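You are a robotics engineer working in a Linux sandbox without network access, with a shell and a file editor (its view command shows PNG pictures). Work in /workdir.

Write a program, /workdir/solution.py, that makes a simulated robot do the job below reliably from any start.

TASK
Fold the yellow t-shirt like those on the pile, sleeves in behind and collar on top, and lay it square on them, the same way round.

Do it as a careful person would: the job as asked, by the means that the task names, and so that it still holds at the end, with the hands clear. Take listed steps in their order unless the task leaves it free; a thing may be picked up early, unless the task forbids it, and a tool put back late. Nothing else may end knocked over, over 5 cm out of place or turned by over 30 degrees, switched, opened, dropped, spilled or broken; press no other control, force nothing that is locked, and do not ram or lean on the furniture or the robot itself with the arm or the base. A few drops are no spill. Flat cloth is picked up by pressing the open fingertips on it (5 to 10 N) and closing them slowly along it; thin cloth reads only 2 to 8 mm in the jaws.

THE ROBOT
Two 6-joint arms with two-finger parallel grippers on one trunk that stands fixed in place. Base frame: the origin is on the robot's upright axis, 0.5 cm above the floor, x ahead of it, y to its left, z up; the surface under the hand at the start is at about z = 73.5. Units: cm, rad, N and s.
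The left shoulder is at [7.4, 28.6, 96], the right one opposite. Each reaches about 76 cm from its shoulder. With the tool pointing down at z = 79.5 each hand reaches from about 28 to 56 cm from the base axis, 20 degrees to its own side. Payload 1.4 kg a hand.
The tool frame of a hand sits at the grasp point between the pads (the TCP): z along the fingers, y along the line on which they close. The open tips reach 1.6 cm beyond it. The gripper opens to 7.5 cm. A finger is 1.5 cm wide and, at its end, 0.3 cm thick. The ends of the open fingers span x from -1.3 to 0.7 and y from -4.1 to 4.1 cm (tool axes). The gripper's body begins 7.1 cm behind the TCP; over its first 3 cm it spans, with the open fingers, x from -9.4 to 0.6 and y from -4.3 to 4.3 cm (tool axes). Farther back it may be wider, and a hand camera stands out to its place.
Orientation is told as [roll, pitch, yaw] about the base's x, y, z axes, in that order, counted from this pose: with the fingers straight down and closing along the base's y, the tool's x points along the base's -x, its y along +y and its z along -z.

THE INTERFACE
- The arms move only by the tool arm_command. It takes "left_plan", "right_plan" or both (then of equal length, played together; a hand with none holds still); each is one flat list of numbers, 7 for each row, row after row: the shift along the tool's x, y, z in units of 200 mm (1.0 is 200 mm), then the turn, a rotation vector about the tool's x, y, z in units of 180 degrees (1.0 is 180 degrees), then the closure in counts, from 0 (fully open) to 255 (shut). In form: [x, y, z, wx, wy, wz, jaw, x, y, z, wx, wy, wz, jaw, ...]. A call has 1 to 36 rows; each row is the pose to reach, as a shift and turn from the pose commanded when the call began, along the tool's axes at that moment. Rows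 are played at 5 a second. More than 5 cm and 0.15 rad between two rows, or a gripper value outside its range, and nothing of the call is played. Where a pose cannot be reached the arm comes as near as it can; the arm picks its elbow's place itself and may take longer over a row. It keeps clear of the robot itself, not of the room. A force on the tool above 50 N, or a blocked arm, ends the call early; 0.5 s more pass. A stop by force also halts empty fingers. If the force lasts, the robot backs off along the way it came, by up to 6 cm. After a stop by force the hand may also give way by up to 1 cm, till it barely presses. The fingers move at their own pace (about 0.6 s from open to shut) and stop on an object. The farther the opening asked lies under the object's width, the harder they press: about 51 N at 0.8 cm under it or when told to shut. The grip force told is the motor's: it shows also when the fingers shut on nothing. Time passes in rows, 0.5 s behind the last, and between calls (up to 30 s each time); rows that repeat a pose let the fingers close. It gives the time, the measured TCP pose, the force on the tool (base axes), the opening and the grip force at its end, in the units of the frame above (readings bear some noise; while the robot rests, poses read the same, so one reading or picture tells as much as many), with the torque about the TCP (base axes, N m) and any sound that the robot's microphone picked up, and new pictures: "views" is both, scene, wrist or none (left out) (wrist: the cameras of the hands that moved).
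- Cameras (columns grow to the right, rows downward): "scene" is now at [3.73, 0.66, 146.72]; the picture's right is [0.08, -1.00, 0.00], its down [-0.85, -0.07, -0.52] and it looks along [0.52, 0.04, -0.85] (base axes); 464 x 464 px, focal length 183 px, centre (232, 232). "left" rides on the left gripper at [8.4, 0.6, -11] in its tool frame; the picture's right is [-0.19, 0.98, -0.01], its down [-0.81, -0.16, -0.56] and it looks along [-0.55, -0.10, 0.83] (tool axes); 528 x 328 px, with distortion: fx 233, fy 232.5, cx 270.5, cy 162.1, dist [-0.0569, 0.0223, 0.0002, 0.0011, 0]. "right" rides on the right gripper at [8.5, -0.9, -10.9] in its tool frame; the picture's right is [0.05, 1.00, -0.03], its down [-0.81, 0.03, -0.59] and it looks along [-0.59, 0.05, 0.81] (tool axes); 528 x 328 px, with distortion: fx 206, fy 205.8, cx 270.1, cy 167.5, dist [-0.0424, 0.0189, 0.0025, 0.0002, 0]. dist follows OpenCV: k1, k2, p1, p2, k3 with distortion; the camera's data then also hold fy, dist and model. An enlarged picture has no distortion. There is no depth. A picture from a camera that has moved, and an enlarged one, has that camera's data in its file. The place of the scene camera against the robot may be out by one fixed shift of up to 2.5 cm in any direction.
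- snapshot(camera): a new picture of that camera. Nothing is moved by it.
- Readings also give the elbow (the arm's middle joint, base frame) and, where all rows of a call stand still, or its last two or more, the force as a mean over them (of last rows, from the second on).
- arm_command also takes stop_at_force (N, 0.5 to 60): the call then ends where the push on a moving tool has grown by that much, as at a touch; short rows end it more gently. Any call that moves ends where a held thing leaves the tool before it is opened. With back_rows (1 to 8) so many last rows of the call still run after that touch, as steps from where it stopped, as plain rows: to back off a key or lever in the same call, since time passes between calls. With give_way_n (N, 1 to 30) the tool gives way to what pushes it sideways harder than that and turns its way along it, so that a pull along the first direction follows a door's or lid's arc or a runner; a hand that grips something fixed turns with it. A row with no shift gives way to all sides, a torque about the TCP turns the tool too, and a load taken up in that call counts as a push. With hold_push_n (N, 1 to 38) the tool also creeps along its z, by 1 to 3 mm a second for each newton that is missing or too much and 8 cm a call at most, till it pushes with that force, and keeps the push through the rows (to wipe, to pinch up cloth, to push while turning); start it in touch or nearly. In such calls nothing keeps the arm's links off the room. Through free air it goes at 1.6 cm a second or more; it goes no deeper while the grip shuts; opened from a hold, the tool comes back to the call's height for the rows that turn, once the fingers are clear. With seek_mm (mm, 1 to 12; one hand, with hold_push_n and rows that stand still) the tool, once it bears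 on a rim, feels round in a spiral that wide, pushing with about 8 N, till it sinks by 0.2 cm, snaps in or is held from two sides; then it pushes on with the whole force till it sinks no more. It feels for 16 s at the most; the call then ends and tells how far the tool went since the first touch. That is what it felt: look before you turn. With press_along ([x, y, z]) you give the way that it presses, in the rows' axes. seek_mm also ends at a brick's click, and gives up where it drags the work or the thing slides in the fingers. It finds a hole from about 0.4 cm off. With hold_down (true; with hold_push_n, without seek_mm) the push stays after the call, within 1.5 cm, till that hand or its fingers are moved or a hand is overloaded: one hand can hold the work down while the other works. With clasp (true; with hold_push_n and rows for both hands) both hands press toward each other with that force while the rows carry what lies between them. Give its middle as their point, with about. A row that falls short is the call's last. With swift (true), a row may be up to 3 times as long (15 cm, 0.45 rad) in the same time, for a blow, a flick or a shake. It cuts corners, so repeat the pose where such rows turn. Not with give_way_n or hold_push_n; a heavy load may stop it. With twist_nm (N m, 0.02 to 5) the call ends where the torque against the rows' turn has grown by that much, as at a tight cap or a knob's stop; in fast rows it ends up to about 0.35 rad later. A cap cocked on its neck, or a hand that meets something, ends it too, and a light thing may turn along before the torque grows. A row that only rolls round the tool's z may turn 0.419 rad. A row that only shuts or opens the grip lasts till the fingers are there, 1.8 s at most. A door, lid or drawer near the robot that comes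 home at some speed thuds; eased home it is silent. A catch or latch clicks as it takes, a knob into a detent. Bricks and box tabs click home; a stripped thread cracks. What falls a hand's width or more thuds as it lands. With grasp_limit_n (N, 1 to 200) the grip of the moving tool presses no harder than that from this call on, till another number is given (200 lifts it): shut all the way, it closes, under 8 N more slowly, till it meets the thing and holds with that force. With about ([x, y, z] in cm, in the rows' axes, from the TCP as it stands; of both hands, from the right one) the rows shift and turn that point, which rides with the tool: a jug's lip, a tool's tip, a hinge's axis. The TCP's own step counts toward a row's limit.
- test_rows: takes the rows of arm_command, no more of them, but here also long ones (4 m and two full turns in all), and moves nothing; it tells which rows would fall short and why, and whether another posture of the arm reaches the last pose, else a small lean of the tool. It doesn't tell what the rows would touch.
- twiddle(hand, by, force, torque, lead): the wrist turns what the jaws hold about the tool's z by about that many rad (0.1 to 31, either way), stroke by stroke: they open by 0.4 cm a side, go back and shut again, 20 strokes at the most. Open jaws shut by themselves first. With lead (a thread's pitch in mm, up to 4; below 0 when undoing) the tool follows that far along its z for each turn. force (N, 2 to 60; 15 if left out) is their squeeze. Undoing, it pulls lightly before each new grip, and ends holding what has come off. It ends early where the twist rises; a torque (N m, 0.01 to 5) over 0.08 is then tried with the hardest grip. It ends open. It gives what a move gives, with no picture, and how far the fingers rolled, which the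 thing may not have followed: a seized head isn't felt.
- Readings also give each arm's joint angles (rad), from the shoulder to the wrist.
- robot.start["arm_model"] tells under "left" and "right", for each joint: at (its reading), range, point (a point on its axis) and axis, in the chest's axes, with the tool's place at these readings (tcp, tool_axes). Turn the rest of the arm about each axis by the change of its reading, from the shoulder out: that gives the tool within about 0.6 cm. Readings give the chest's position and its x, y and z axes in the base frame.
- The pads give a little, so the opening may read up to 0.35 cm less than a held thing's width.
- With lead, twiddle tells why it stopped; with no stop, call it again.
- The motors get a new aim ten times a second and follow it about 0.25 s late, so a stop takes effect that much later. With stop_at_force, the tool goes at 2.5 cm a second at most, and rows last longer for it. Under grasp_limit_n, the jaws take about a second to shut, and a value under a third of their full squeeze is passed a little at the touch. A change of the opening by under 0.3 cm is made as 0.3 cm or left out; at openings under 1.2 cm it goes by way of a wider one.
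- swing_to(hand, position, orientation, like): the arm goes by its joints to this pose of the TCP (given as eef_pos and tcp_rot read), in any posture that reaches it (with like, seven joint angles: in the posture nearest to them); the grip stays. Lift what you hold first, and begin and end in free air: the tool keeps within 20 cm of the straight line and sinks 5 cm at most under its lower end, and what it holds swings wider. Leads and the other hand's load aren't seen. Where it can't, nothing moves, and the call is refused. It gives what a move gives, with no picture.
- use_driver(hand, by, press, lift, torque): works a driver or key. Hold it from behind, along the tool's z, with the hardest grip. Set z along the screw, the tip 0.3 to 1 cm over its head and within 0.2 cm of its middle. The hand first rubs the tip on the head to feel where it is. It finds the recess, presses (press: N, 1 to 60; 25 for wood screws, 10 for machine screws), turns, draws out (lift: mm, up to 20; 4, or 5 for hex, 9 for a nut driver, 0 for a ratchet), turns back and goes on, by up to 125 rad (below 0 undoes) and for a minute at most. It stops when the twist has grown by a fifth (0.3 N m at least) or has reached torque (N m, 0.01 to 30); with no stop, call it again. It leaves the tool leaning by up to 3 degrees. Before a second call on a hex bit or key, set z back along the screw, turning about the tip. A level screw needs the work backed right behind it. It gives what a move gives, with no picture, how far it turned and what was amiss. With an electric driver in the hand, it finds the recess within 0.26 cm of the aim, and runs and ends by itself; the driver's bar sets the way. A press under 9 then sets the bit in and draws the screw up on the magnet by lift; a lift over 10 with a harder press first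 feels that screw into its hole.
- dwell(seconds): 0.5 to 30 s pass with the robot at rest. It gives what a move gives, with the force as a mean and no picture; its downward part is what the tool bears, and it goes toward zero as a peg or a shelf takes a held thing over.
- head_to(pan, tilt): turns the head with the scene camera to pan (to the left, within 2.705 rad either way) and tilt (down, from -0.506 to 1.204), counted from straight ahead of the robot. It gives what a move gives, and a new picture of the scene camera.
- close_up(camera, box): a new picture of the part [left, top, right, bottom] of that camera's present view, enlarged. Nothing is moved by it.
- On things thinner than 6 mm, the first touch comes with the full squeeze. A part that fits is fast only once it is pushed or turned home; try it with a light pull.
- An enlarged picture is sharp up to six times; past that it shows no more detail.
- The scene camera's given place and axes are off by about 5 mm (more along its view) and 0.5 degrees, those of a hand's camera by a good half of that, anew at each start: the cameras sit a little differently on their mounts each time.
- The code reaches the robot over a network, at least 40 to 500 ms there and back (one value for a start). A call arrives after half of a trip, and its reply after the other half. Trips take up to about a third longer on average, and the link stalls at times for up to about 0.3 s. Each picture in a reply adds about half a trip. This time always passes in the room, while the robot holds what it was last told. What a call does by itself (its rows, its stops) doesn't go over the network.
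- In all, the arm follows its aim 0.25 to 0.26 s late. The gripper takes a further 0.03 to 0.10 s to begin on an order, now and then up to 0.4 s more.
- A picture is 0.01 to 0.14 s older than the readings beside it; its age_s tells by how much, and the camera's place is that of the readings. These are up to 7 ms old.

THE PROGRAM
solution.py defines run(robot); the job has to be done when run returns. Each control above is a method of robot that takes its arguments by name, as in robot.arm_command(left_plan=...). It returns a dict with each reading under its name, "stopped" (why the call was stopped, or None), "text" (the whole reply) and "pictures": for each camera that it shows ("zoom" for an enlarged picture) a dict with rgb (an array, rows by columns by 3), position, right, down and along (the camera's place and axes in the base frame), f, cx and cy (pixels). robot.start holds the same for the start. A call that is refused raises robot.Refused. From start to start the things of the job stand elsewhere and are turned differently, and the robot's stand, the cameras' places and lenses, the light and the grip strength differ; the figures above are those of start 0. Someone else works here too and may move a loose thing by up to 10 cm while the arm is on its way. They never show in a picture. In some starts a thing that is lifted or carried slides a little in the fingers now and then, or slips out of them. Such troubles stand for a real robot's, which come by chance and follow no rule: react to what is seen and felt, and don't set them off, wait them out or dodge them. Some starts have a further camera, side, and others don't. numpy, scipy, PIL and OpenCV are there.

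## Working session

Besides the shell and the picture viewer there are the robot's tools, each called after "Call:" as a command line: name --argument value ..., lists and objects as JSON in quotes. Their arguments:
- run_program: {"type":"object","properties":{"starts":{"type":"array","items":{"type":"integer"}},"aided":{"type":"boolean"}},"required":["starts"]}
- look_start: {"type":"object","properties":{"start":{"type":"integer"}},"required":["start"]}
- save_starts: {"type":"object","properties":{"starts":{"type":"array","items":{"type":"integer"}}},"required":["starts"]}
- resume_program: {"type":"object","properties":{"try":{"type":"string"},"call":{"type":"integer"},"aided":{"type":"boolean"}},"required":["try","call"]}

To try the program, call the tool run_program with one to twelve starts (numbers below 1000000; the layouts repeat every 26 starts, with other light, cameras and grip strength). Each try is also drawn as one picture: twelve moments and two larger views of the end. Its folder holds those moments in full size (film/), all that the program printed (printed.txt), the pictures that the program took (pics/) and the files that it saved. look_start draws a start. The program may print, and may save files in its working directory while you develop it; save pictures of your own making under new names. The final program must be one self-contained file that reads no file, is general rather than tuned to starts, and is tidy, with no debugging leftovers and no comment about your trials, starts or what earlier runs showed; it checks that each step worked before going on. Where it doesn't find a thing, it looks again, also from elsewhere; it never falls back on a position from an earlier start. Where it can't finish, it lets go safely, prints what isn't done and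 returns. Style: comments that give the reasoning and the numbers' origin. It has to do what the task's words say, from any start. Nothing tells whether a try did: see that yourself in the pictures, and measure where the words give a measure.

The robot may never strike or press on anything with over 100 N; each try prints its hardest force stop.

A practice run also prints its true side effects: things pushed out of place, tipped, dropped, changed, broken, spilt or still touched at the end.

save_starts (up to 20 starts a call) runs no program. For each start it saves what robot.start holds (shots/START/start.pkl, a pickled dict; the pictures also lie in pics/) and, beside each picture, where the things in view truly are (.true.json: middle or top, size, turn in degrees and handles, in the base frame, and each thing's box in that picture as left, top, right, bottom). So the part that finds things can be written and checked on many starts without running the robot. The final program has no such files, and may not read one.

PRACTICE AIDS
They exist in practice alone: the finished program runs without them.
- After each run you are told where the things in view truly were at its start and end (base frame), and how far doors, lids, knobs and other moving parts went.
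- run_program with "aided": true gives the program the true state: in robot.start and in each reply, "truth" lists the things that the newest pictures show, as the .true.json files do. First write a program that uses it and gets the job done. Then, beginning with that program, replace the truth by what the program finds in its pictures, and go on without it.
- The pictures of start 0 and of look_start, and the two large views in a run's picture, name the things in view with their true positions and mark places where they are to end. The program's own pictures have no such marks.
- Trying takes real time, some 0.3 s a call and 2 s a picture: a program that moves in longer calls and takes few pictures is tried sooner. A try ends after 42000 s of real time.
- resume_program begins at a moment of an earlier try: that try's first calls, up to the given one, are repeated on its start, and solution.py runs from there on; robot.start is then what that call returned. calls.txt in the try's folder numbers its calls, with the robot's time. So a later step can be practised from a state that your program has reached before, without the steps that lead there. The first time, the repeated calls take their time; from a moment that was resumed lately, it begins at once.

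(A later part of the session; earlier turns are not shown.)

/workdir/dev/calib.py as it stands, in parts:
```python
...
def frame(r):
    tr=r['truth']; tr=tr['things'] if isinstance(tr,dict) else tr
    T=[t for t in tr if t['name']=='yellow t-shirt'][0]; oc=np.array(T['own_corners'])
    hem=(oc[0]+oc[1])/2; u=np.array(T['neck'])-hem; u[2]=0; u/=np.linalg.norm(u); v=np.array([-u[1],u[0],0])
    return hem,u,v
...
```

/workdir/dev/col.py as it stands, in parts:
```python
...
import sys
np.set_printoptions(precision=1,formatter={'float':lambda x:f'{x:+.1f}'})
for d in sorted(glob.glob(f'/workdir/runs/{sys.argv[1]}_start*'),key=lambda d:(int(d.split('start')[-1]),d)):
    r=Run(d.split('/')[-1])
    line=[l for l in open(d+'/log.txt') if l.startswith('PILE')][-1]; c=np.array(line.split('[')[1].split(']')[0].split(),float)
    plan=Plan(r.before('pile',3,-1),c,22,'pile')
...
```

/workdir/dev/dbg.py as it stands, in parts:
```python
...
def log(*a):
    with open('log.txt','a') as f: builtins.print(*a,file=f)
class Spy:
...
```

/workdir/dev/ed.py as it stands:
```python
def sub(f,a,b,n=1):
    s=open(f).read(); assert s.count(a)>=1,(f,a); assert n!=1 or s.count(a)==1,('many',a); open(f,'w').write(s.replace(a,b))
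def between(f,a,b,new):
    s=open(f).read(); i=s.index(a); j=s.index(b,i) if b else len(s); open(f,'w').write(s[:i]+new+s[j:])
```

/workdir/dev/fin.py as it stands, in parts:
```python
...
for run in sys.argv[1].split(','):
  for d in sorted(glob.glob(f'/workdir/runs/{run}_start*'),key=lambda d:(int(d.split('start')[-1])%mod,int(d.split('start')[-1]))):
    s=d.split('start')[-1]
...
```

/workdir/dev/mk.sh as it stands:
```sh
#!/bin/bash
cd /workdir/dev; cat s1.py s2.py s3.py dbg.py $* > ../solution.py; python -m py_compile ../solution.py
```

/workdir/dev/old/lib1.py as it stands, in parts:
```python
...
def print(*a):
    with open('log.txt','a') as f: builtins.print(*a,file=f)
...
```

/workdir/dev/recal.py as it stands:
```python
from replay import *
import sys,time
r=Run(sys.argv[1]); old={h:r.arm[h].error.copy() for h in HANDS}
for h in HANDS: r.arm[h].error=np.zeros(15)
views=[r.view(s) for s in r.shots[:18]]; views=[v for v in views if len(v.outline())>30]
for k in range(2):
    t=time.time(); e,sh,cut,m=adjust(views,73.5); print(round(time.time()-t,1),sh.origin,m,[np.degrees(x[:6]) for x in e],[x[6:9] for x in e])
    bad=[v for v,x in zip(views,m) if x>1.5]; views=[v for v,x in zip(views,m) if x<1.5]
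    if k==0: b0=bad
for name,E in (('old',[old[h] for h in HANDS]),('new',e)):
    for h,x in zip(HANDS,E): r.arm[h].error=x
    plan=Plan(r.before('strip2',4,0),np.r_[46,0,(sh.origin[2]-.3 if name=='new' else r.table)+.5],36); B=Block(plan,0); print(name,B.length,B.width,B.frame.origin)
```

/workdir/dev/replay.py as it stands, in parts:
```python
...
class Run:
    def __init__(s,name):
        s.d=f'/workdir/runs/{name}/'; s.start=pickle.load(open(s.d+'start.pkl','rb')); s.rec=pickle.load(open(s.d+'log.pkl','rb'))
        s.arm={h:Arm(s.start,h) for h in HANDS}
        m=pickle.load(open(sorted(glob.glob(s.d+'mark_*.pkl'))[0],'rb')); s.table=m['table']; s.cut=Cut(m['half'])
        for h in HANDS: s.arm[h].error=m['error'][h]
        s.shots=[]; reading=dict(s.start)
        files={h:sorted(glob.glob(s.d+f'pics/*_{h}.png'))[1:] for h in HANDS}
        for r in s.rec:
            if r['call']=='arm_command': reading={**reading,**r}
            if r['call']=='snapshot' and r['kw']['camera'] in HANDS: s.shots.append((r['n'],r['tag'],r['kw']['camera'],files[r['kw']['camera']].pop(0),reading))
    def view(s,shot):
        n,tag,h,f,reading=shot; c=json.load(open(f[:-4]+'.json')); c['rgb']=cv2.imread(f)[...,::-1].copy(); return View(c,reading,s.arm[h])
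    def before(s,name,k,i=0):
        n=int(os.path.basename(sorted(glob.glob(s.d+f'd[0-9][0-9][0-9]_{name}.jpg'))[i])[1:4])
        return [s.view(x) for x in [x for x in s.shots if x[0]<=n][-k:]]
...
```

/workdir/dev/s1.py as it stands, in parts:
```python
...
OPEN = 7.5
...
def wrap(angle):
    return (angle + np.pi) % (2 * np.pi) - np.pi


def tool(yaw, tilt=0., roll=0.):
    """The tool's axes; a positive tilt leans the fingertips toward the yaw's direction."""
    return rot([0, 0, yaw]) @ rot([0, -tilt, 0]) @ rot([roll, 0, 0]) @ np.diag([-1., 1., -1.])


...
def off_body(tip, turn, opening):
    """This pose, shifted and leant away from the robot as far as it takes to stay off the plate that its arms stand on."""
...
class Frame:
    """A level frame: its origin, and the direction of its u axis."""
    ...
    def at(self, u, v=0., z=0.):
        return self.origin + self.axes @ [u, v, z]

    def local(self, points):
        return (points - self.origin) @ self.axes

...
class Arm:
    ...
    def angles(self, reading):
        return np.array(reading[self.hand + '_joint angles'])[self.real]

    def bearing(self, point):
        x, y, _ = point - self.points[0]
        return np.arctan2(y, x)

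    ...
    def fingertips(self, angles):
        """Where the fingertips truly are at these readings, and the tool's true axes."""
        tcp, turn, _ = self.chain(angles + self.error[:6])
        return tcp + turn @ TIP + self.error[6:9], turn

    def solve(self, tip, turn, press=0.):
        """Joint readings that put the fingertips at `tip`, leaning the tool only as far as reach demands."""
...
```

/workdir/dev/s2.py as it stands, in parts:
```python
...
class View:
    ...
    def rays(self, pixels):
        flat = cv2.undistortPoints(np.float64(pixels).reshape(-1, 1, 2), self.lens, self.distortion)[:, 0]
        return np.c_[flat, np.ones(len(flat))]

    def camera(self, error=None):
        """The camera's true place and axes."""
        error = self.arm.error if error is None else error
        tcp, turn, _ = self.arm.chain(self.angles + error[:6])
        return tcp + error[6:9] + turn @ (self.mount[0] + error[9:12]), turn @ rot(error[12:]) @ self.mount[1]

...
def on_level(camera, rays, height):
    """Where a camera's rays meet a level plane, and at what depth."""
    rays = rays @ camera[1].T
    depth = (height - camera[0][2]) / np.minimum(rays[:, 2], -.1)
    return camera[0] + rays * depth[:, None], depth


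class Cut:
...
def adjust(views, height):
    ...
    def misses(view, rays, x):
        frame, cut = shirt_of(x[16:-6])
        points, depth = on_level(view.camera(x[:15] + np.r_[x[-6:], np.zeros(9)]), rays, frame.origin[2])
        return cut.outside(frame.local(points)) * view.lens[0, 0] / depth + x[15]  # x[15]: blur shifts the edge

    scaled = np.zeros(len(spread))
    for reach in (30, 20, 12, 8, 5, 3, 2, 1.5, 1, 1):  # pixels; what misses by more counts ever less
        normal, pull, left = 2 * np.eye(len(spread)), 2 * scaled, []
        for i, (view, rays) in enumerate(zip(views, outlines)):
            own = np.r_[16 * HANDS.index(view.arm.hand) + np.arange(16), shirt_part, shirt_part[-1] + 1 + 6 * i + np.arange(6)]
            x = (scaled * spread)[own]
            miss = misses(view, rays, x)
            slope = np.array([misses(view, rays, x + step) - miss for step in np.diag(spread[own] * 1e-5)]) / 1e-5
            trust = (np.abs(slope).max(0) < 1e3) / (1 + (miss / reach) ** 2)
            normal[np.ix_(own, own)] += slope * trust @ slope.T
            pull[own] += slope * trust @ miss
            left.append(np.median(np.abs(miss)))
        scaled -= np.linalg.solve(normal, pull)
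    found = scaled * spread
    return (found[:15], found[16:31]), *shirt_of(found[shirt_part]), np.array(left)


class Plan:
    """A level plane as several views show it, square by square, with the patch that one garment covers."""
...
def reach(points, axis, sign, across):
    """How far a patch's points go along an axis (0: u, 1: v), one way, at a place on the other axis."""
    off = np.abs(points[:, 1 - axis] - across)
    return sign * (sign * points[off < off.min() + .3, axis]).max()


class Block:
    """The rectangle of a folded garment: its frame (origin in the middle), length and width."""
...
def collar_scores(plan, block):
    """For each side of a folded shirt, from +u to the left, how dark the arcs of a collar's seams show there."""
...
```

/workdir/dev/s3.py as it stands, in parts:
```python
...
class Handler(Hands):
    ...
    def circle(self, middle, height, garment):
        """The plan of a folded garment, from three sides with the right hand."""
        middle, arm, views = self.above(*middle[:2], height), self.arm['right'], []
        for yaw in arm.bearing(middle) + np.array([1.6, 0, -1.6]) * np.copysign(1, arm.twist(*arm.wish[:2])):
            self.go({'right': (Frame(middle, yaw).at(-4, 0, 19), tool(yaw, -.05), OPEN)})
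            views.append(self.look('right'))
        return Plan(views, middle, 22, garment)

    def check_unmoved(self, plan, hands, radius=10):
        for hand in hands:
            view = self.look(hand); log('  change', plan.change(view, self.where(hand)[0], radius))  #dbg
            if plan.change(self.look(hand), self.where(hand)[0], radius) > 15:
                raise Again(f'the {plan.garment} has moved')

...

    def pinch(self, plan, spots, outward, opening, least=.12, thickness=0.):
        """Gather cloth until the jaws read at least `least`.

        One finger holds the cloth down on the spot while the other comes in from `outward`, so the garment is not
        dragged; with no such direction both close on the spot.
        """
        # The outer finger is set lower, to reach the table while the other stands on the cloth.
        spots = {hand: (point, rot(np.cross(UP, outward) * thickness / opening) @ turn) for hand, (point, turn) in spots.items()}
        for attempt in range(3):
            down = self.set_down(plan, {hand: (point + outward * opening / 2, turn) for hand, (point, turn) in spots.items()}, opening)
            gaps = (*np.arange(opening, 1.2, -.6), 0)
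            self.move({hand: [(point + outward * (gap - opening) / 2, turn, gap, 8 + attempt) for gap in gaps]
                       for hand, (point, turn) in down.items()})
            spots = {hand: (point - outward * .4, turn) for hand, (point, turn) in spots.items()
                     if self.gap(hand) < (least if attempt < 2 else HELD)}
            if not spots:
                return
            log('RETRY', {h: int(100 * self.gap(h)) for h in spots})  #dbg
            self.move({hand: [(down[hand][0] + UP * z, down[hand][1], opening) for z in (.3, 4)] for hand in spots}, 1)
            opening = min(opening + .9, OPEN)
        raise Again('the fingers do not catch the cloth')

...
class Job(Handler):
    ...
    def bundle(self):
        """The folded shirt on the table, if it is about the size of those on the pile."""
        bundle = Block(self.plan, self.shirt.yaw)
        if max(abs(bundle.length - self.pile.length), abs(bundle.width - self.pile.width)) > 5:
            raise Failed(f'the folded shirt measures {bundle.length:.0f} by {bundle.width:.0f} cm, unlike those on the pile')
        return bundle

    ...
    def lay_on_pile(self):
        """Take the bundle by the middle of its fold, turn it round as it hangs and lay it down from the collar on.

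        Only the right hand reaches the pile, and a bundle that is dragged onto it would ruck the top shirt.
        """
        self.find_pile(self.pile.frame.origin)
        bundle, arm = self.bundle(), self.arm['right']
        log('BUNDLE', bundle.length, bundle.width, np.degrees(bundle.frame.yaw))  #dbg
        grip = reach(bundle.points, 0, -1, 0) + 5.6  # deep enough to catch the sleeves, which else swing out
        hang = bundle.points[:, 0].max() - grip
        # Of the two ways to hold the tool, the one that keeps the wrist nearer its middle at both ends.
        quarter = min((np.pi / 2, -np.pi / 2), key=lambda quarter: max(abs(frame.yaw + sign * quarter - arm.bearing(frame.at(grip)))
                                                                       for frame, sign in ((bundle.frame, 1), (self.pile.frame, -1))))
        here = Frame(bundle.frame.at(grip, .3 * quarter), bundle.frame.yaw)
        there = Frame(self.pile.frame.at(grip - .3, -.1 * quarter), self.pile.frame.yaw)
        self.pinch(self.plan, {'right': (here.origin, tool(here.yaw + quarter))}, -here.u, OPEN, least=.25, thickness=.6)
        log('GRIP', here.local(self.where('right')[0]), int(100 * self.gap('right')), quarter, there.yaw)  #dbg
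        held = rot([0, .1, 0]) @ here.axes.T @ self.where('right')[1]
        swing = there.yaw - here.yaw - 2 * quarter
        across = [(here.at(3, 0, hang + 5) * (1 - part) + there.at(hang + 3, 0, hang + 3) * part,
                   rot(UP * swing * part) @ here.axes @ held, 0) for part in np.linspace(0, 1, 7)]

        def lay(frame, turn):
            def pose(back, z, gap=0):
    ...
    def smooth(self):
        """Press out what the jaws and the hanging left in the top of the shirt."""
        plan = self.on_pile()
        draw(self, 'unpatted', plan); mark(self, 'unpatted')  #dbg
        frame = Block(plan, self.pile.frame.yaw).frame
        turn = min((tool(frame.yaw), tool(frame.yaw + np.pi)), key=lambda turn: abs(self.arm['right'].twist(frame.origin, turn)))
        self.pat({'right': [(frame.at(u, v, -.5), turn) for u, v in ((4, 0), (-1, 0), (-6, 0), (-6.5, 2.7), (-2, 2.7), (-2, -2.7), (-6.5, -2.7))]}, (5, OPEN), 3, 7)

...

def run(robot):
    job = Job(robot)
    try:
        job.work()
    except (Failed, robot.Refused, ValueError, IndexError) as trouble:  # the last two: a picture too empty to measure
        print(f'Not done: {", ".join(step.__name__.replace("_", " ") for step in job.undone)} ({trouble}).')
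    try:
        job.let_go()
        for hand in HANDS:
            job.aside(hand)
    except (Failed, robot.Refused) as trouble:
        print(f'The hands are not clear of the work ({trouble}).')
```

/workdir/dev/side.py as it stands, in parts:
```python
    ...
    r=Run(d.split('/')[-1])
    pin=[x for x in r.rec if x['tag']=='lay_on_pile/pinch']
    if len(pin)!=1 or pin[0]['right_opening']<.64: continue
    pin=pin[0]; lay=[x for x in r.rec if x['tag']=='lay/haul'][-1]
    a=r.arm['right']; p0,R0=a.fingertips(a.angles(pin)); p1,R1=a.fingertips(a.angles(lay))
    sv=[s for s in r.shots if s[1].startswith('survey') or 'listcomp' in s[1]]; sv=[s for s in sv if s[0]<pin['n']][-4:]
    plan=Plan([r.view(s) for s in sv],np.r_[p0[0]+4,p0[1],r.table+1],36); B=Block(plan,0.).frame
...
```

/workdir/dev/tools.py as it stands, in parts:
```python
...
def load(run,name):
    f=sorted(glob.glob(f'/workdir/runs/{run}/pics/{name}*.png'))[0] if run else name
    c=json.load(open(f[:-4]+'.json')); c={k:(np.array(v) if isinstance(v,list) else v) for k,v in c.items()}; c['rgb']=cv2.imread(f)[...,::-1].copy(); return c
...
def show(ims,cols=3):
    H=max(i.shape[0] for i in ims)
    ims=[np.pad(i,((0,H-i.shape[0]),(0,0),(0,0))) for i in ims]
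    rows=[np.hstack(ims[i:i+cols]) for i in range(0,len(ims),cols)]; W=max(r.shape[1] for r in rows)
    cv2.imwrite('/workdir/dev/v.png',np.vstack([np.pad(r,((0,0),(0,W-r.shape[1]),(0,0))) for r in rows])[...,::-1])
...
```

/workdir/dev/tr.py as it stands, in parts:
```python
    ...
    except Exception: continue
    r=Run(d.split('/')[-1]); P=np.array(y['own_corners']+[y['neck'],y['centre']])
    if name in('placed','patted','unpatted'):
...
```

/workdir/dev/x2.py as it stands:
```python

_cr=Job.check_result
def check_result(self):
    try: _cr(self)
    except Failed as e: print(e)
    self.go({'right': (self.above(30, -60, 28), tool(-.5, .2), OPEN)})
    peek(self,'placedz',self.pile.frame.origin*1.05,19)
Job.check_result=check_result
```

```bash
cd /workdir/dev && python - <<'E'
from ed import *
sub('s2.py','''            slope = np.array([misses(view, rays, x + step) - miss for step in np.diag(spread[own] * 1e-5)]) / 1e-5
''','''            left.append(np.median(np.abs(miss)))
            if left[-1] > 3 * reach:  # the outline of some other yellow thing
                continue
            slope = np.array([misses(view, rays, x + step) - miss for step in np.diag(spread[own] * 1e-5)]) / 1e-5
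''')
sub('s2.py','''            pull[own] += slope * trust @ miss
            left.append(np.median(np.abs(miss)))
''','''            pull[own] += slope * trust @ miss
''')
E
python recal.py 032_start60 | cut -c1-330; python recal.py 032_start52 | head -1 | cut -c1-330
cat > gaps.py <<'E'
from replay import *
import sys
np.set_printoptions(precision=1,formatter={'float':lambda x:f'{x:+.1f}'})
out=[]
for run in sys.argv[1].split(','):
  for d in sorted(glob.glob(f'/workdir/runs/{run}_start*'),key=lambda d:(int(d.split('start')[-1]),d)):
   try:
    r=Run(d.split('/')[-1])
    pin=[x for x in r.rec if x['tag'].endswith('/pinch')][-1]
    after=[x for x in r.rec if x['n']>=pin['n'] and x['call']=='arm_command']; after=after[:[x['right_opening']>1.6 for x in after].index(True)]
    a=r.arm['right']; p0,R0=a.fingertips(a.angles(pin)); p1,R1=a.fingertips(a.angles(after[-1])); dn=[x for x in r.rec if x['n']==pin['n']-1][0]; pd=a.fingertips(a.angles(dn))[0]
    sv=[s for s in r.shots if s[1].startswith('survey') or 'listcomp' in s[1]]; sv=[s for s in sv if s[0]<pin['n']][-4:]
    plan=Plan([r.view(s) for s in sv],np.r_[p0[0]+4,p0[1],r.table+1],36); B=Block(plan,0.)
    line=[l for l in open(d+'/log.txt') if l.startswith('PILE')][-1]; c=np.array(line.split('[')[1].split(']')[0].split(),float)
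    plan=Plan(r.before('pile',3,-1),c,22,'pile')
    b=min((Block(plan,a_) for a_ in(0,.8)),key=lambda b:np.ptp(b.points[:,:2],axis=0).prod()); F=Block(plan,wrap(b.frame.yaw+collar_scores(plan,b).argmax()*np.pi/2)).frame
    o=[]
    for name in ('unpatted','placed'):
        Bf=Block(Plan(r.before(name,3,-1),F.at(0,0,1.5),22),F.yaw); o+=[np.r_[F.local(Bf.frame.origin)[:2],Bf.length-B.length,Bf.width-B.width]]
    out.append((after[-1]['right_opening'],' '.join(map(str,[d.split('/')[-1].replace('_start','/').ljust(7),[int(100*x['right_opening']) for x in after],'in%.1f'%(B.frame.local(p0)[0]-reach(B.points,0,-1,0)),'z%.1f %.1f'%(pd[2]-r.table,p0[2]-r.table),'F%2.0f'%pin['right_ft_force'][2],'L%.1f'%B.length,'lean%3.0f'%np.degrees(R1[2,1]),'du%+.1f'%(F.local(p1)[0]-B.frame.local(p0)[0]),*o]))))
   except Exception as e: print(d,repr(e))
for _,l in (sorted(out) if len(sys.argv)<3 else out): print(l)
E
python gaps.py 028,032
```

```text
2.4 [ 22.47 -11.09  73.2 ] [  0.32   0.28   0.29   0.51   0.29   0.28   0.34   0.4    0.41   0.26   0.39   0.39 197.46   0.25   0.28   0.34   0.4    0.33] [array([-0.19,  0.44,  0.82, -0.88,  0.95, -0.31]), array([-0.06,  0.89,  0.21, -3.18,  0.95,  0.46])] [array([ 0.57, -0.14,  0.13]), array([-0.59,  0.12,  0.71])]
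2.4 [ 22.47 -11.08  73.2 ] [0.32 0.29 0.28 0.51 0.29 0.28 0.35 0.4  0.41 0.26 0.39 0.39 0.25 0.28 0.34 0.4  0.33] [array([-0.19,  0.44,  0.81, -0.88,  0.95, -0.31]), array([-0.06,  0.89,  0.22, -3.19,  0.95,  0.46])] [array([ 0.57, -0.14,  0.12]), array([-0.59,  0.12,  0.72])]
old 34.97617549897297 17.286167438226272 [46.56 -0.24 73.13]
new 37.11261122938874 17.401862762056908 [47.57 -0.23 73.4 ]
2.8 [26.42 -3.01 73.89] [0.38 0.31 0.35 0.49 0.33 0.29 0.31 0.47 0.34 0.3  0.31 0.35 0.35 0.32 0.33 0.25 0.45 0.27] [array([ 1.02,  0.65,  0.22,  0.77,  0.77, -3.  ]), array([ 0.73,  0.2 , -3.11, 13.85, -2.74,  0.51])] [array([-1.36,  0.96,  0.91]), array([ 1.29, -1.02, -2.  ])]
032/76  [77, 44, 44, 44] in4.5 z0.6 0.9 F10 L18.9 lean 31 du+1.4 [+2.4 -0.7 -0.2 -1.5] [+1.7 +0.3 -0.1 -0.9]
028/9   [85, 53, 51, 51] in3.4 z0.4 0.5 F 9 L18.6 lean -8 du+1.8 [+0.6 +0.4 +0.1 -0.8] [+0.4 -0.3 +0.9 -0.5]
028/15  [84, 56, 52, 52] in3.7 z0.5 0.8 F 7 L18.9 lean 25 du+1.2 [+0.7 -0.2 +1.0 -0.3] [-0.0 +0.2 +0.9 -0.2]
028/11  [81, 78, 63, 59] in3.4 z0.7 0.7 F12 L19.2 lean 17 du+1.3 [-0.6 -1.6 -0.2 -0.3] [-1.5 -1.7 -0.4 +0.3]
028/3   [66, 63, 59, 59] in3.5 z0.9 0.9 F 8 L18.9 lean 32 du+1.4 [-0.3 -0.3 -0.2 +0.1] [-0.7 +0.5 +0.2 -0.2]
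032/52  [84, 80, 65, 65] in4.3 z0.4 0.3 F 9 L19.2 lean -7 du+1.9 [+1.8 +2.0 +0.3 -0.6] [+1.0 +2.2 +1.4 +0.1]
028/5   [83, 81, 71, 69] in3.3 z1.1 1.4 F 9 L18.4 lean 24 du+1.8 [+0.5 -0.3 +1.5 -0.6] [+0.1 -0.6 +1.6 +0.2]
028/1   [82, 80, 71, 70] in3.1 z0.4 0.3 F11 L19.2 lean 28 du+2.3 [-0.1 +0.4 -0.0 -0.2] [-1.2 +0.3 +0.0 -0.0]
032/69  [87, 85, 73, 72] in4.1 z0.9 0.9 F 7 L19.1 lean 30 du+1.7 [+0.5 -0.2 +0.0 +0.0] [-0.4 -0.5 -0.6 +0.3]
032/70  [86, 83, 77, 74] in4.3 z0.9 0.9 F11 L18.9 lean 29 du+1.6 [-0.2 -1.0 +0.2 -0.3] [-0.3 -0.8 +0.1 -0.0]
032/56  [82, 82, 78, 75] in4.4 z0.7 0.8 F12 L18.1 lean 28 du+1.4 [+0.9 -0.5 +0.7 -0.7] [+0.5 -0.0 +0.9 -0.3]
028/0   [90, 88, 77, 76] in4.7 z1.3 1.5 F10 L18.6 lean -5 du+1.6 [-0.2 +0.3 +0.8 -0.1] [-0.9 +0.7 +1.2 +0.3]
028/14  [90, 87, 76, 76] in4.4 z0.5 0.6 F 8 L19.0 lean 19 du+1.2 [-0.6 -0.8 -0.1 -0.7] [-0.8 -1.3 +0.2 -0.5]
028/2   [86, 86, 79, 76] in4.2 z0.3 0.1 F 8 L18.4 lean 21 du+1.5 [-0.1 -0.8 +0.3 -0.9] [-1.0 -1.3 +0.6 -0.1]
028/6   [87, 87, 78, 76] in4.7 z0.8 0.8 F 8 L18.6 lean 22 du+1.0 [+0.5 -0.6 +0.7 -1.2] [-0.3 -0.5 +1.2 -0.7]
032/65  [88, 84, 78, 76] in3.9 z1.0 1.4 F13 L19.0 lean 34 du+1.7 [+1.3 -0.3 +0.3 -0.3] [+0.5 -0.4 +1.1 +0.4]
028/12  [86, 83, 78, 78] in4.7 z1.0 1.2 F11 L17.7 lean 27 du+1.1 [-0.0 -0.1 +1.6 -0.4] [-0.2 +0.5 +2.1 +0.3]
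032/68  [92, 88, 82, 78] in4.1 z0.5 0.6 F10 L19.1 lean 29 du+1.6 [+0.9 -0.8 -0.5 +0.4] [+0.2 -0.7 +0.3 +0.4]
028/8   [84, 84, 79, 79] in4.4 z0.5 0.6 F10 L19.2 lean -8 du+1.4 [-0.9 -2.5 -0.0 +0.3] [-0.8 +1.8 +0.6 +0.2]
032/61  [90, 86, 82, 80] in4.0 z0.4 0.3 F12 L19.8 lean -7 du+1.8 [-0.8 +0.6 -1.0 -0.7] [-0.9 -0.3 -1.0 -0.2]
032/71  [97, 93, 84, 82] in4.1 z0.7 0.8 F10 L20.0 lean 27 du+1.5 [-0.5 -0.5 -1.1 -0.2] [-1.1 -0.1 -0.9 -0.5]
032/62  [90, 86, 83, 83] in4.3 z0.4 0.6 F 8 L18.8 lean 29 du+1.5 [+0.6 +0.2 -1.3 -1.7] [-0.4 +0.2 -0.6 -1.2]
032/60  [96, 93, 87, 84] in4.1 z-0.6 -1.2 F 7 L17.3 lean 23 du+1.7 [+1.1 +0.9 +1.6 +1.6] [+0.3 +0.8 +1.4 +1.5]
032/59  [98, 96, 91, 89] in4.1 z0.7 0.6 F 8 L18.8 lean 27 du+1.7 [-1.9 -0.7 +0.2 +0.5] [-2.1 -0.3 -0.1 -0.1]
```

```bash
cd /workdir/dev; cat > hg.py <<'E'
from replay import *
import sys
ims=[]
for run in sys.argv[1].split(','):
  for d in sorted(glob.glob(f'/workdir/runs/{run}_start*'),key=lambda d:(int(d.split('start')[-1]),d)):
    r=Run(d.split('/')[-1]); s=[s for s in r.shots if s[1].startswith('check_unmoved')][-1]; v=r.view(s)
    im=cv2.resize(v.rgb[:240,150:390],(216,216)); im=np.uint8(np.clip(im*200./np.percentile(im[...,1],97),0,255)).copy(); cv2.putText(im,d.split('start')[-1],(3,14),0,.5,(255,0,0),1); ims.append(im)
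show(ims,6)
E
python hg.py 032,028
```

```text
(no output)
```

View /workdir/dev/v.png

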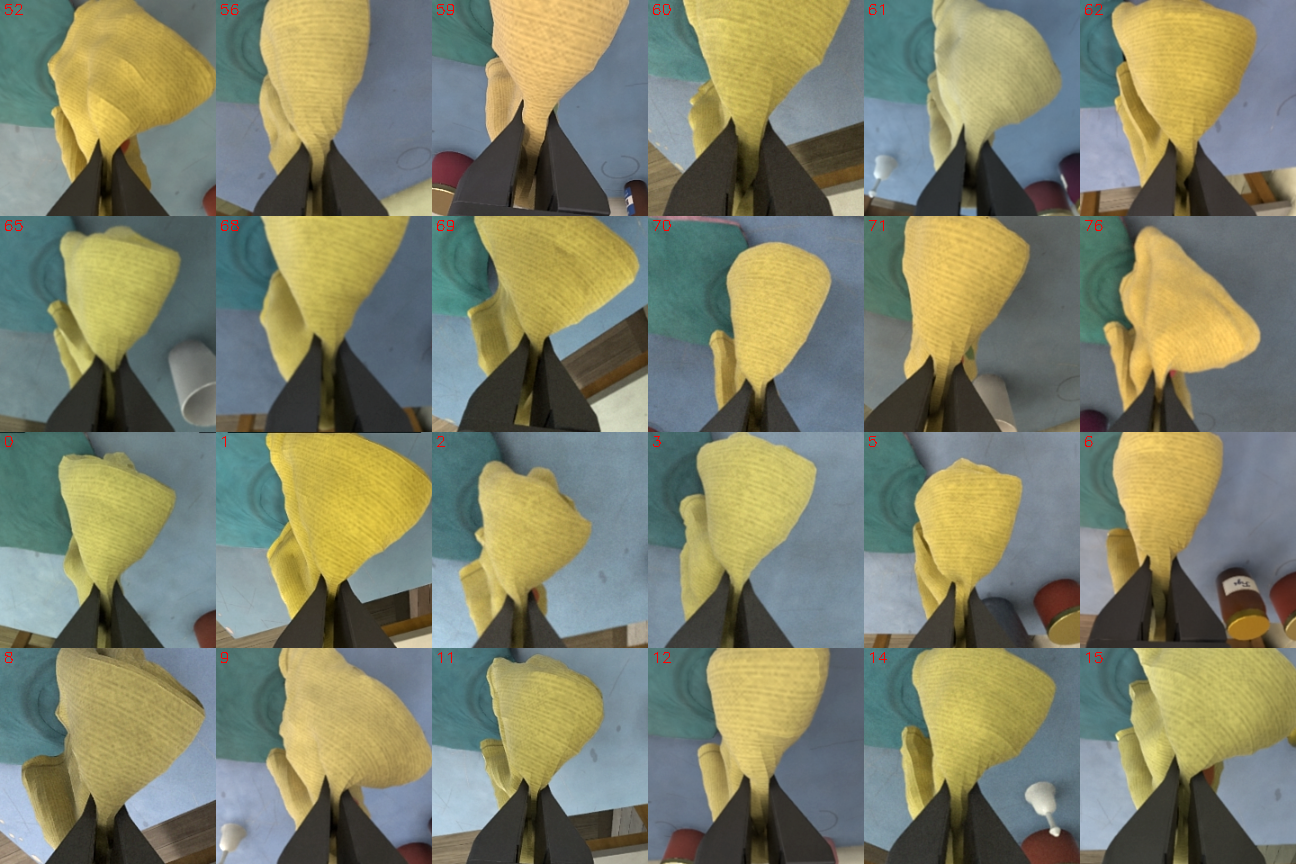

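```bash
cd /workdir/dev && cat > stage.py <<'E'
from replay import *
import sys
np.set_printoptions(precision=1,formatter={'float':lambda x:f'{x:+.1f}'})
def T(t):
    t=t if isinstance(t,list) else t['things']
    return {x['name'].replace('folded ','').split()[0]:x for x in t}
d='/workdir/runs/028_start11'; r=Run(d.split('/')[-1])
pin=[x for x in r.rec if x['tag']=='lay_on_pile/pinch'][0]
for x in r.rec[pin['n']-4:pin['n']+10]:
    y=T(x['truth']).get('yellow') if x.get('truth') else None
    print(x['n'],x['call'],x['tag'],y and (y['centre'],y['neck']))
E
python stage.py
```

```text
163 snapshot check_unmoved/look ([53.9, 1.0, 75.1], [62.5, 0.4, 74.2])
164 snapshot check_unmoved/look ([53.9, 1.0, 75.1], [62.5, 0.4, 74.2])
165 arm_command pinch/set_down ([53.8, 0.9, 75.0], [62.5, 0.4, 74.2])
166 arm_command lay_on_pile/pinch ([53.5, 0.9, 75.2], [61.9, 0.2, 74.2])
167 arm_command lay_on_pile/haul ([53.4, 1.9, 88.7], [51.9, 2.9, 79.0])
168 arm_command lay_on_pile/haul ([44.4, -49.8, 89.9], [46.9, -49.8, 80.2])
169 dwell work/lay_on_pile ([44.4, -49.8, 89.9], [46.8, -49.8, 80.2])
170 snapshot check_unmoved/look ([44.4, -49.8, 89.9], [46.9, -49.8, 80.2])
171 snapshot check_unmoved/look ([44.4, -49.8, 89.9], [46.9, -49.8, 80.2])
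172 arm_command lay/haul ([32.6, -44.5, 80.5], [41.4, -48.3, 78.1])
173 arm_command lay_on_pile/lay ([31.7, -44.2, 79.2], [41.0, -48.5, 78.2])
174 arm_command circle/go ([31.7, -44.2, 79.2], [41.0, -48.5, 78.2])
175 snapshot circle/look ([31.7, -44.2, 79.2], [41.0, -48.5, 78.2])
176 arm_command circle/go ([31.7, -44.2, 79.2], [41.0, -48.5, 78.2])
```

```bash
cd /workdir/dev && cat > stage.py <<'E'
# stage.py RUNS : (aided) true centre / neck relative to fingertip at pinch, lift, carry; relative to pile after
from replay import *
import sys
np.set_printoptions(precision=1,formatter={'float':lambda x:f'{x:+.1f}'})
def T(t):
    t=t if isinstance(t,list) else t['things']
    return {x['name'].replace('folded ','').split()[0]:x for x in t}
for run in sys.argv[1].split(','):
  rows=[]
  for d in sorted(glob.glob(f'/workdir/runs/{run}_start*'),key=lambda d:(int(d.split('start')[-1]),d)):
    r=Run(d.split('/')[-1]); a=r.arm['right']
    pin=[x for x in r.rec if x['tag'].endswith('/pinch')][-1]
    after=[x for x in r.rec if x['n']>=pin['n'] and x['call']=='arm_command']; after=after[:[x['right_opening']>1.6 for x in after].index(True)+1]
    line=[l for l in open(d+'/log.txt') if l.startswith('PILE')][-1]; c=np.array(line.split('[')[1].split(']')[0].split(),float)
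    plan=Plan(r.before('pile',3,-1),c,22,'pile')
    b=min((Block(plan,a_) for a_ in(0,.8)),key=lambda b:np.ptp(b.points[:,:2],axis=0).prod()); F=Block(plan,wrap(b.frame.yaw+collar_scores(plan,b).argmax()*np.pi/2)).frame
    o=[]
    for i,x in enumerate(after):
        p,R=a.fingertips(a.angles(x if x['right_opening']<1.6 else after[i-1])); y=T(x['truth'])['yellow']
        G=Frame(p,np.pi) if i<2 else Frame(p,F.yaw)
        L=G.local(np.array([y['centre'],y['neck'],*y['own_corners'][:2]]))
        o.append('%d c%+.1f n%+.1f h%+.0f%+.0f'%(x['right_opening']*100,*L[:,1])+(' u c%+.1f n%+.1f h%+.0f%+.0f'%tuple(L[:,0]) if i in(2,) else '')+(' u%+.1f'%L[1,0] if i>2 else ''))
    print(d.split('start')[-1].rjust(3),' | '.join(o))
E
python stage.py 028
```

```text
  0 90 c+1.0 n-0.9 h+3-2 | 88 c+0.2 n-2.1 h+3-4 | 77 c+0.7 n-0.3 h+7-3 u c+0.7 n+3.0 h+0+0 | 76 c+1.4 n-0.5 h+6-2 u+14.6 | 398 c+1.3 n-0.5 h+6-2 u+14.8
  1 82 c+0.5 n+0.3 h+4-3 | 80 c-0.1 n-1.3 h+4-6 | 71 c+0.7 n+1.2 h+6-4 u c-1.1 n-1.4 h-3-3 | 70 c+0.9 n+1.5 h+8-4 u+13.1 | 403 c+1.0 n+1.6 h+9-4 u+12.8
  2 86 c-0.5 n-0.3 h+3-3 | 86 c-1.7 n-3.4 h+0-7 | 79 c+0.1 n+0.8 h+4-4 u c-1.8 n-3.3 h-2-4 | 76 c+0.2 n+0.1 h+6-4 u+11.3 | 396 c+0.1 n-0.1 h+6-4 u+11.3
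  3 66 c+0.6 n+0.6 h+3+0 | 63 c-0.4 n-0.9 h+2-3 | 59 c+0.7 n+1.5 h+4-1 u c-0.9 n+1.3 h-2-3 | 59 c-0.0 n+0.8 h+5-3 u+13.7 | 395 c-0.0 n+0.8 h+6-3 u+13.8
  5 83 c+0.3 n+0.3 h+1-3 | 81 c-0.3 n-2.0 h+2-4 | 71 c+0.6 n+1.1 h+4-3 u c-1.7 n+3.3 h-3-4 | 69 c+0.4 n+1.1 h+6-2 u+13.6 | 401 c+0.4 n+1.1 h+6-2 u+13.6
  6 87 c-0.1 n+0.3 h+2-1 | 87 c-0.9 n-2.2 h+1-6 | 78 c+0.9 n+1.8 h+3-2 u c+0.5 n+4.8 h-1-1 | 76 c+0.9 n+2.6 h+5-3 u+13.8 | 405 c+1.0 n+2.8 h+5-3 u+13.7
  8 84 c+0.3 n+0.9 h+3-0 | 84 c-0.5 n-1.9 h+3-4 | 79 c-0.0 n+0.1 h+5-2 u c-0.6 n+3.4 h-1-2 | 79 c-0.7 n-2.0 h+3-5 u+12.2 | 396 c-1.2 n-2.3 h+3-5 u+12.0
  9 85 c-0.2 n-0.0 h+5-3 | 53 c-1.2 n-2.8 h+2-6 | 51 c+0.8 n+0.9 h+7-3 u c-0.1 n-3.9 h-3-3 | 51 c+1.2 n+2.4 h+8-4 u+13.9 | 403 c+1.3 n+2.6 h+8-4 u+14.1
 11 81 c-0.4 n+0.3 h+3-2 | 78 c-1.3 n-2.3 h+2-5 | 63 c-0.3 n+0.8 h+4-4 u c-1.0 n+1.3 h-3-2 | 59 c-0.4 n-0.1 h+5-4 u+13.3 | 400 c-0.5 n-0.4 h+5-5 u+13.0
 12 86 c+0.8 n+1.5 h+1+2 | 83 c-0.3 n-1.1 h+1-6 | 78 c+0.9 n+1.0 h+3-4 u c-0.7 n+2.2 h-1-3 | 78 c+0.4 n+0.9 h+6-7 u+13.1 | 403 c+0.3 n+0.8 h+6-7 u+13.0
 14 90 c-0.8 n-0.4 h+2-4 | 87 c-1.8 n-3.6 h-0-7 | 76 c+0.7 n+1.0 h+4-3 u c+0.2 n+3.9 h-1-1 | 76 c+0.7 n+1.0 h+5-3 u+13.4 | 403 c+0.8 n+1.1 h+5-3 u+13.4
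 15 84 c+0.7 n+0.3 h+3-1 | 56 c-0.3 n-1.0 h+3-4 | 52 c+1.3 n+1.1 h+6-2 u c+0.8 n-0.3 h-2-2 | 52 c+1.3 n+1.9 h+7-2 u+15.8 | 396 c+1.5 n+2.0 h+7-2 u+16.2
```

```bash
cd /workdir/dev && python - <<'E'
from replay import *
import glob
print(sorted(int(json.load(open(f))['f']) for f in glob.glob('/workdir/shots/*/pics/*right.json') if 'true' not in f))
ims=[]
for s in (59,60,69,68):
    r=Run(f'032_start{s}'); vs=r.before('pile',3,-1); print(s,vs[0].lens[0,0],[l[:90] for l in open(r.d+'log.txt') if l.startswith('PILE')][-1])
    if s==59: ims+=[cv2.resize(v.rgb,(352,219)) for v in vs]; ims.append(cv2.resize(cv2.imread(sorted(glob.glob(r.d+'d*_pile.jpg'))[-1])[...,::-1],(219,219)))
cv2.imwrite('v.png',np.hstack(ims)[...,::-1])
E
```

```text
[201, 204, 204, 205, 205, 206, 206, 207, 207, 210, 213, 214, 214, 215, 216, 217, 217, 218, 219, 219, 219, 219, 220, 221, 222, 222, 222, 224, 226, 226, 227, 227, 227, 230, 232, 232, 233, 233, 236, 236, 236, 236, 236, 238, 239, 240, 241, 241, 242, 242, 242, 243, 244, 244, 244, 245, 245, 245, 245, 246, 246, 246, 246, 248, 249, 250, 250, 251, 252, 253, 253, 255, 255, 257, 258, 259, 259, 259, 261, 265, 265, 268, 271, 273, 274, 275]
59 259.6 PILE [ 43.7 -41.1  76.6] -16.524817393191743 16.632057648439023 18.232977247403415 [11.2 5
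60 253.9 PILE [ 23.9 -55.8  75.6] 40.80751077497599 15.894413963186409 17.979040931718927 [12.9  9.
69 222.1 PILE [ 41.9 -50.9  76.6] 33.16584334827893 16.67676870494231 18.37053485300006 [15.5  9.9 
68 242.5 PILE [ 36.7 -40.1  76.2] -1.5805637056182222 18.34374023494981 16.660271758813032 [44.7  8
```

View /workdir/dev/v.png

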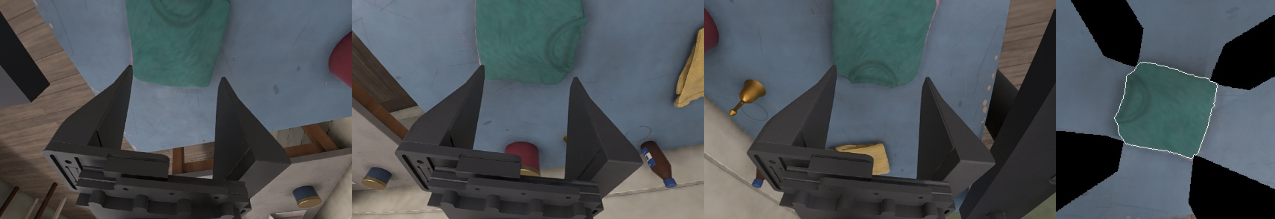

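```bash
cd /workdir/dev && python - <<'E'
from replay import *
np.set_printoptions(precision=1)
for s in (52,56,59,60,61,62,65,68,69,70,71,76):
    r=Run(f'032_start{s}'); vs=r.before('pile',3,-1); line=[l for l in open(r.d+'log.txt') if l.startswith('PILE')][-1]; c=np.array(line.split('[')[1].split(']')[0].split(),float)
    arm=r.arm['right']; o=[]
    for back,tilt in ((4,-.05),(5.5,-.15)):
      for v,dy in zip(vs,(1.6,0,-1.6)):
        yaw=arm.bearing(c)+dy; arm.guess=v.angles.copy(); arm.guess[5]=0; v.angles=arm.solve(*off_body(Frame(c,yaw).at(-back,0,19),tool(yaw,tilt),OPEN)); cam=v.camera(); F=Frame(c,yaw)
        top=on_level(cam,v.rays([[264,2]]),c[2])[0][0]; o.append('%5.1f/%5.1f'%(F.local(cam[0])[0],F.local(top)[0]))
    print(s,int(vs[0].lens[0,0]),*o)
E
```

```text
52 243 -11.4/-13.7 -14.2/ -9.3 -11.4/-13.7 -11.6/-17.1 -16.1/-10.2 -11.6/-17.1
56 227 -11.7/-12.7 -13.2/-10.4 -11.7/-12.7 -11.9/-16.1 -14.6/-12.1 -11.9/-16.1
59 259 -11.5/ -7.0 -13.7/ -3.9 -11.5/ -7.2 -11.7/-10.4 -15.0/ -5.7 -11.7/-10.5
60 253 -11.2/ -8.3 -11.5/ -7.9 -11.1/ -8.3 -11.4/-11.7 -12.8/ -9.7 -11.4/-11.7
61 214 -12.2/-12.5 -13.7/-10.2 -12.3/-12.5 -12.4/-15.8 -15.6/-11.1 -12.5/-15.9
62 246 -12.2/-11.4 -14.2/ -8.5 -12.2/-11.3 -12.4/-14.8 -15.6/-10.2 -12.4/-14.7
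65 239 -12.2/-11.6 -13.5/ -9.8 -12.2/-11.6 -12.4/-15.0 -14.9/-11.4 -12.5/-14.9
68 242 -11.4/ -8.6 -12.2/ -7.5 -11.5/ -8.7 -11.7/-12.0 -13.6/ -9.2 -11.7/-12.1
69 222 -11.0/-10.4 -13.5/ -6.6 -11.0/-10.4 -11.2/-13.8 -14.8/ -8.5 -11.3/-13.8
70 225 -12.3/-15.8 -13.5/-14.2 -12.3/-15.8 -12.5/-19.4 -14.9/-15.7 -12.5/-19.4
71 223 -11.2/-13.6 -12.2/-12.0 -11.1/-13.6 -11.4/-17.1 -13.5/-13.8 -11.4/-17.1
76 237 -12.4/-15.8 -14.6/-12.5 -12.4/-15.8 -12.6/-19.3 -15.9/-14.3 -12.6/-19.4
```

```bash
cd /workdir/dev && python - <<'E'
from ed import *
s=open('s3.py').read()
if 'at(-4, 0, 19), tool(yaw, -.05)' in s:
    sub('s3.py',"at(-4, 0, 19), tool(yaw, -.05)","at(-5.5, 0, 19), tool(yaw, -.15)")
    sub('s3.py',"least=.12, thickness=0.):","least=.12, thickness=0., follow=.5):")
    sub('s3.py',"(point + outward * (gap - opening) / 2, turn, gap, 8 + attempt)","(point + outward * (gap - opening) * follow, turn, gap, 8 + attempt)")
    sub('s3.py',"reach(bundle.points, 0, -1, 0) + 5.6","reach(bundle.points, 0, -1, 0) + [6.6, 6.2][VAR]")
    sub('s3.py',"least=.25, thickness=.6)","least=.25, thickness=.6, follow=[.5, .68][VAR])")
    sub('dbg.py',"""def run(robot):
    spy=Spy(robot)
""","""def run(robot):
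    global VAR
    spy=Spy(robot); VAR=VARS.get(tuple(robot.start['left_eef_pos'][:2]),0)
""")
E
cat > setvar.py <<'E'
# setvar.py s1,s2 s3,s4 ... : variant i for the starts of the i-th list -> vars.py
import sys,glob,pickle
V={}
for i,l in enumerate(sys.argv[1:]):
    for s in l.split(','):
        f=(glob.glob(f'/workdir/runs/*_start{s}/start.pkl')+glob.glob(f'/workdir/shots/{s}/start.pkl'))[-1]; k=tuple(pickle.load(open(f,'rb'))['left_eef_pos'][:2]); assert k not in V; V[k]=i
open('/workdir/dev/vars.py','w').write(f'VARS={V}\n')
E
python setvar.py 52,8,69,3,15,61 76,11,59,9,0,60 && ./mk.sh x2.py vars.py && grep -c VAR ../solution.py
```

```text
5
```

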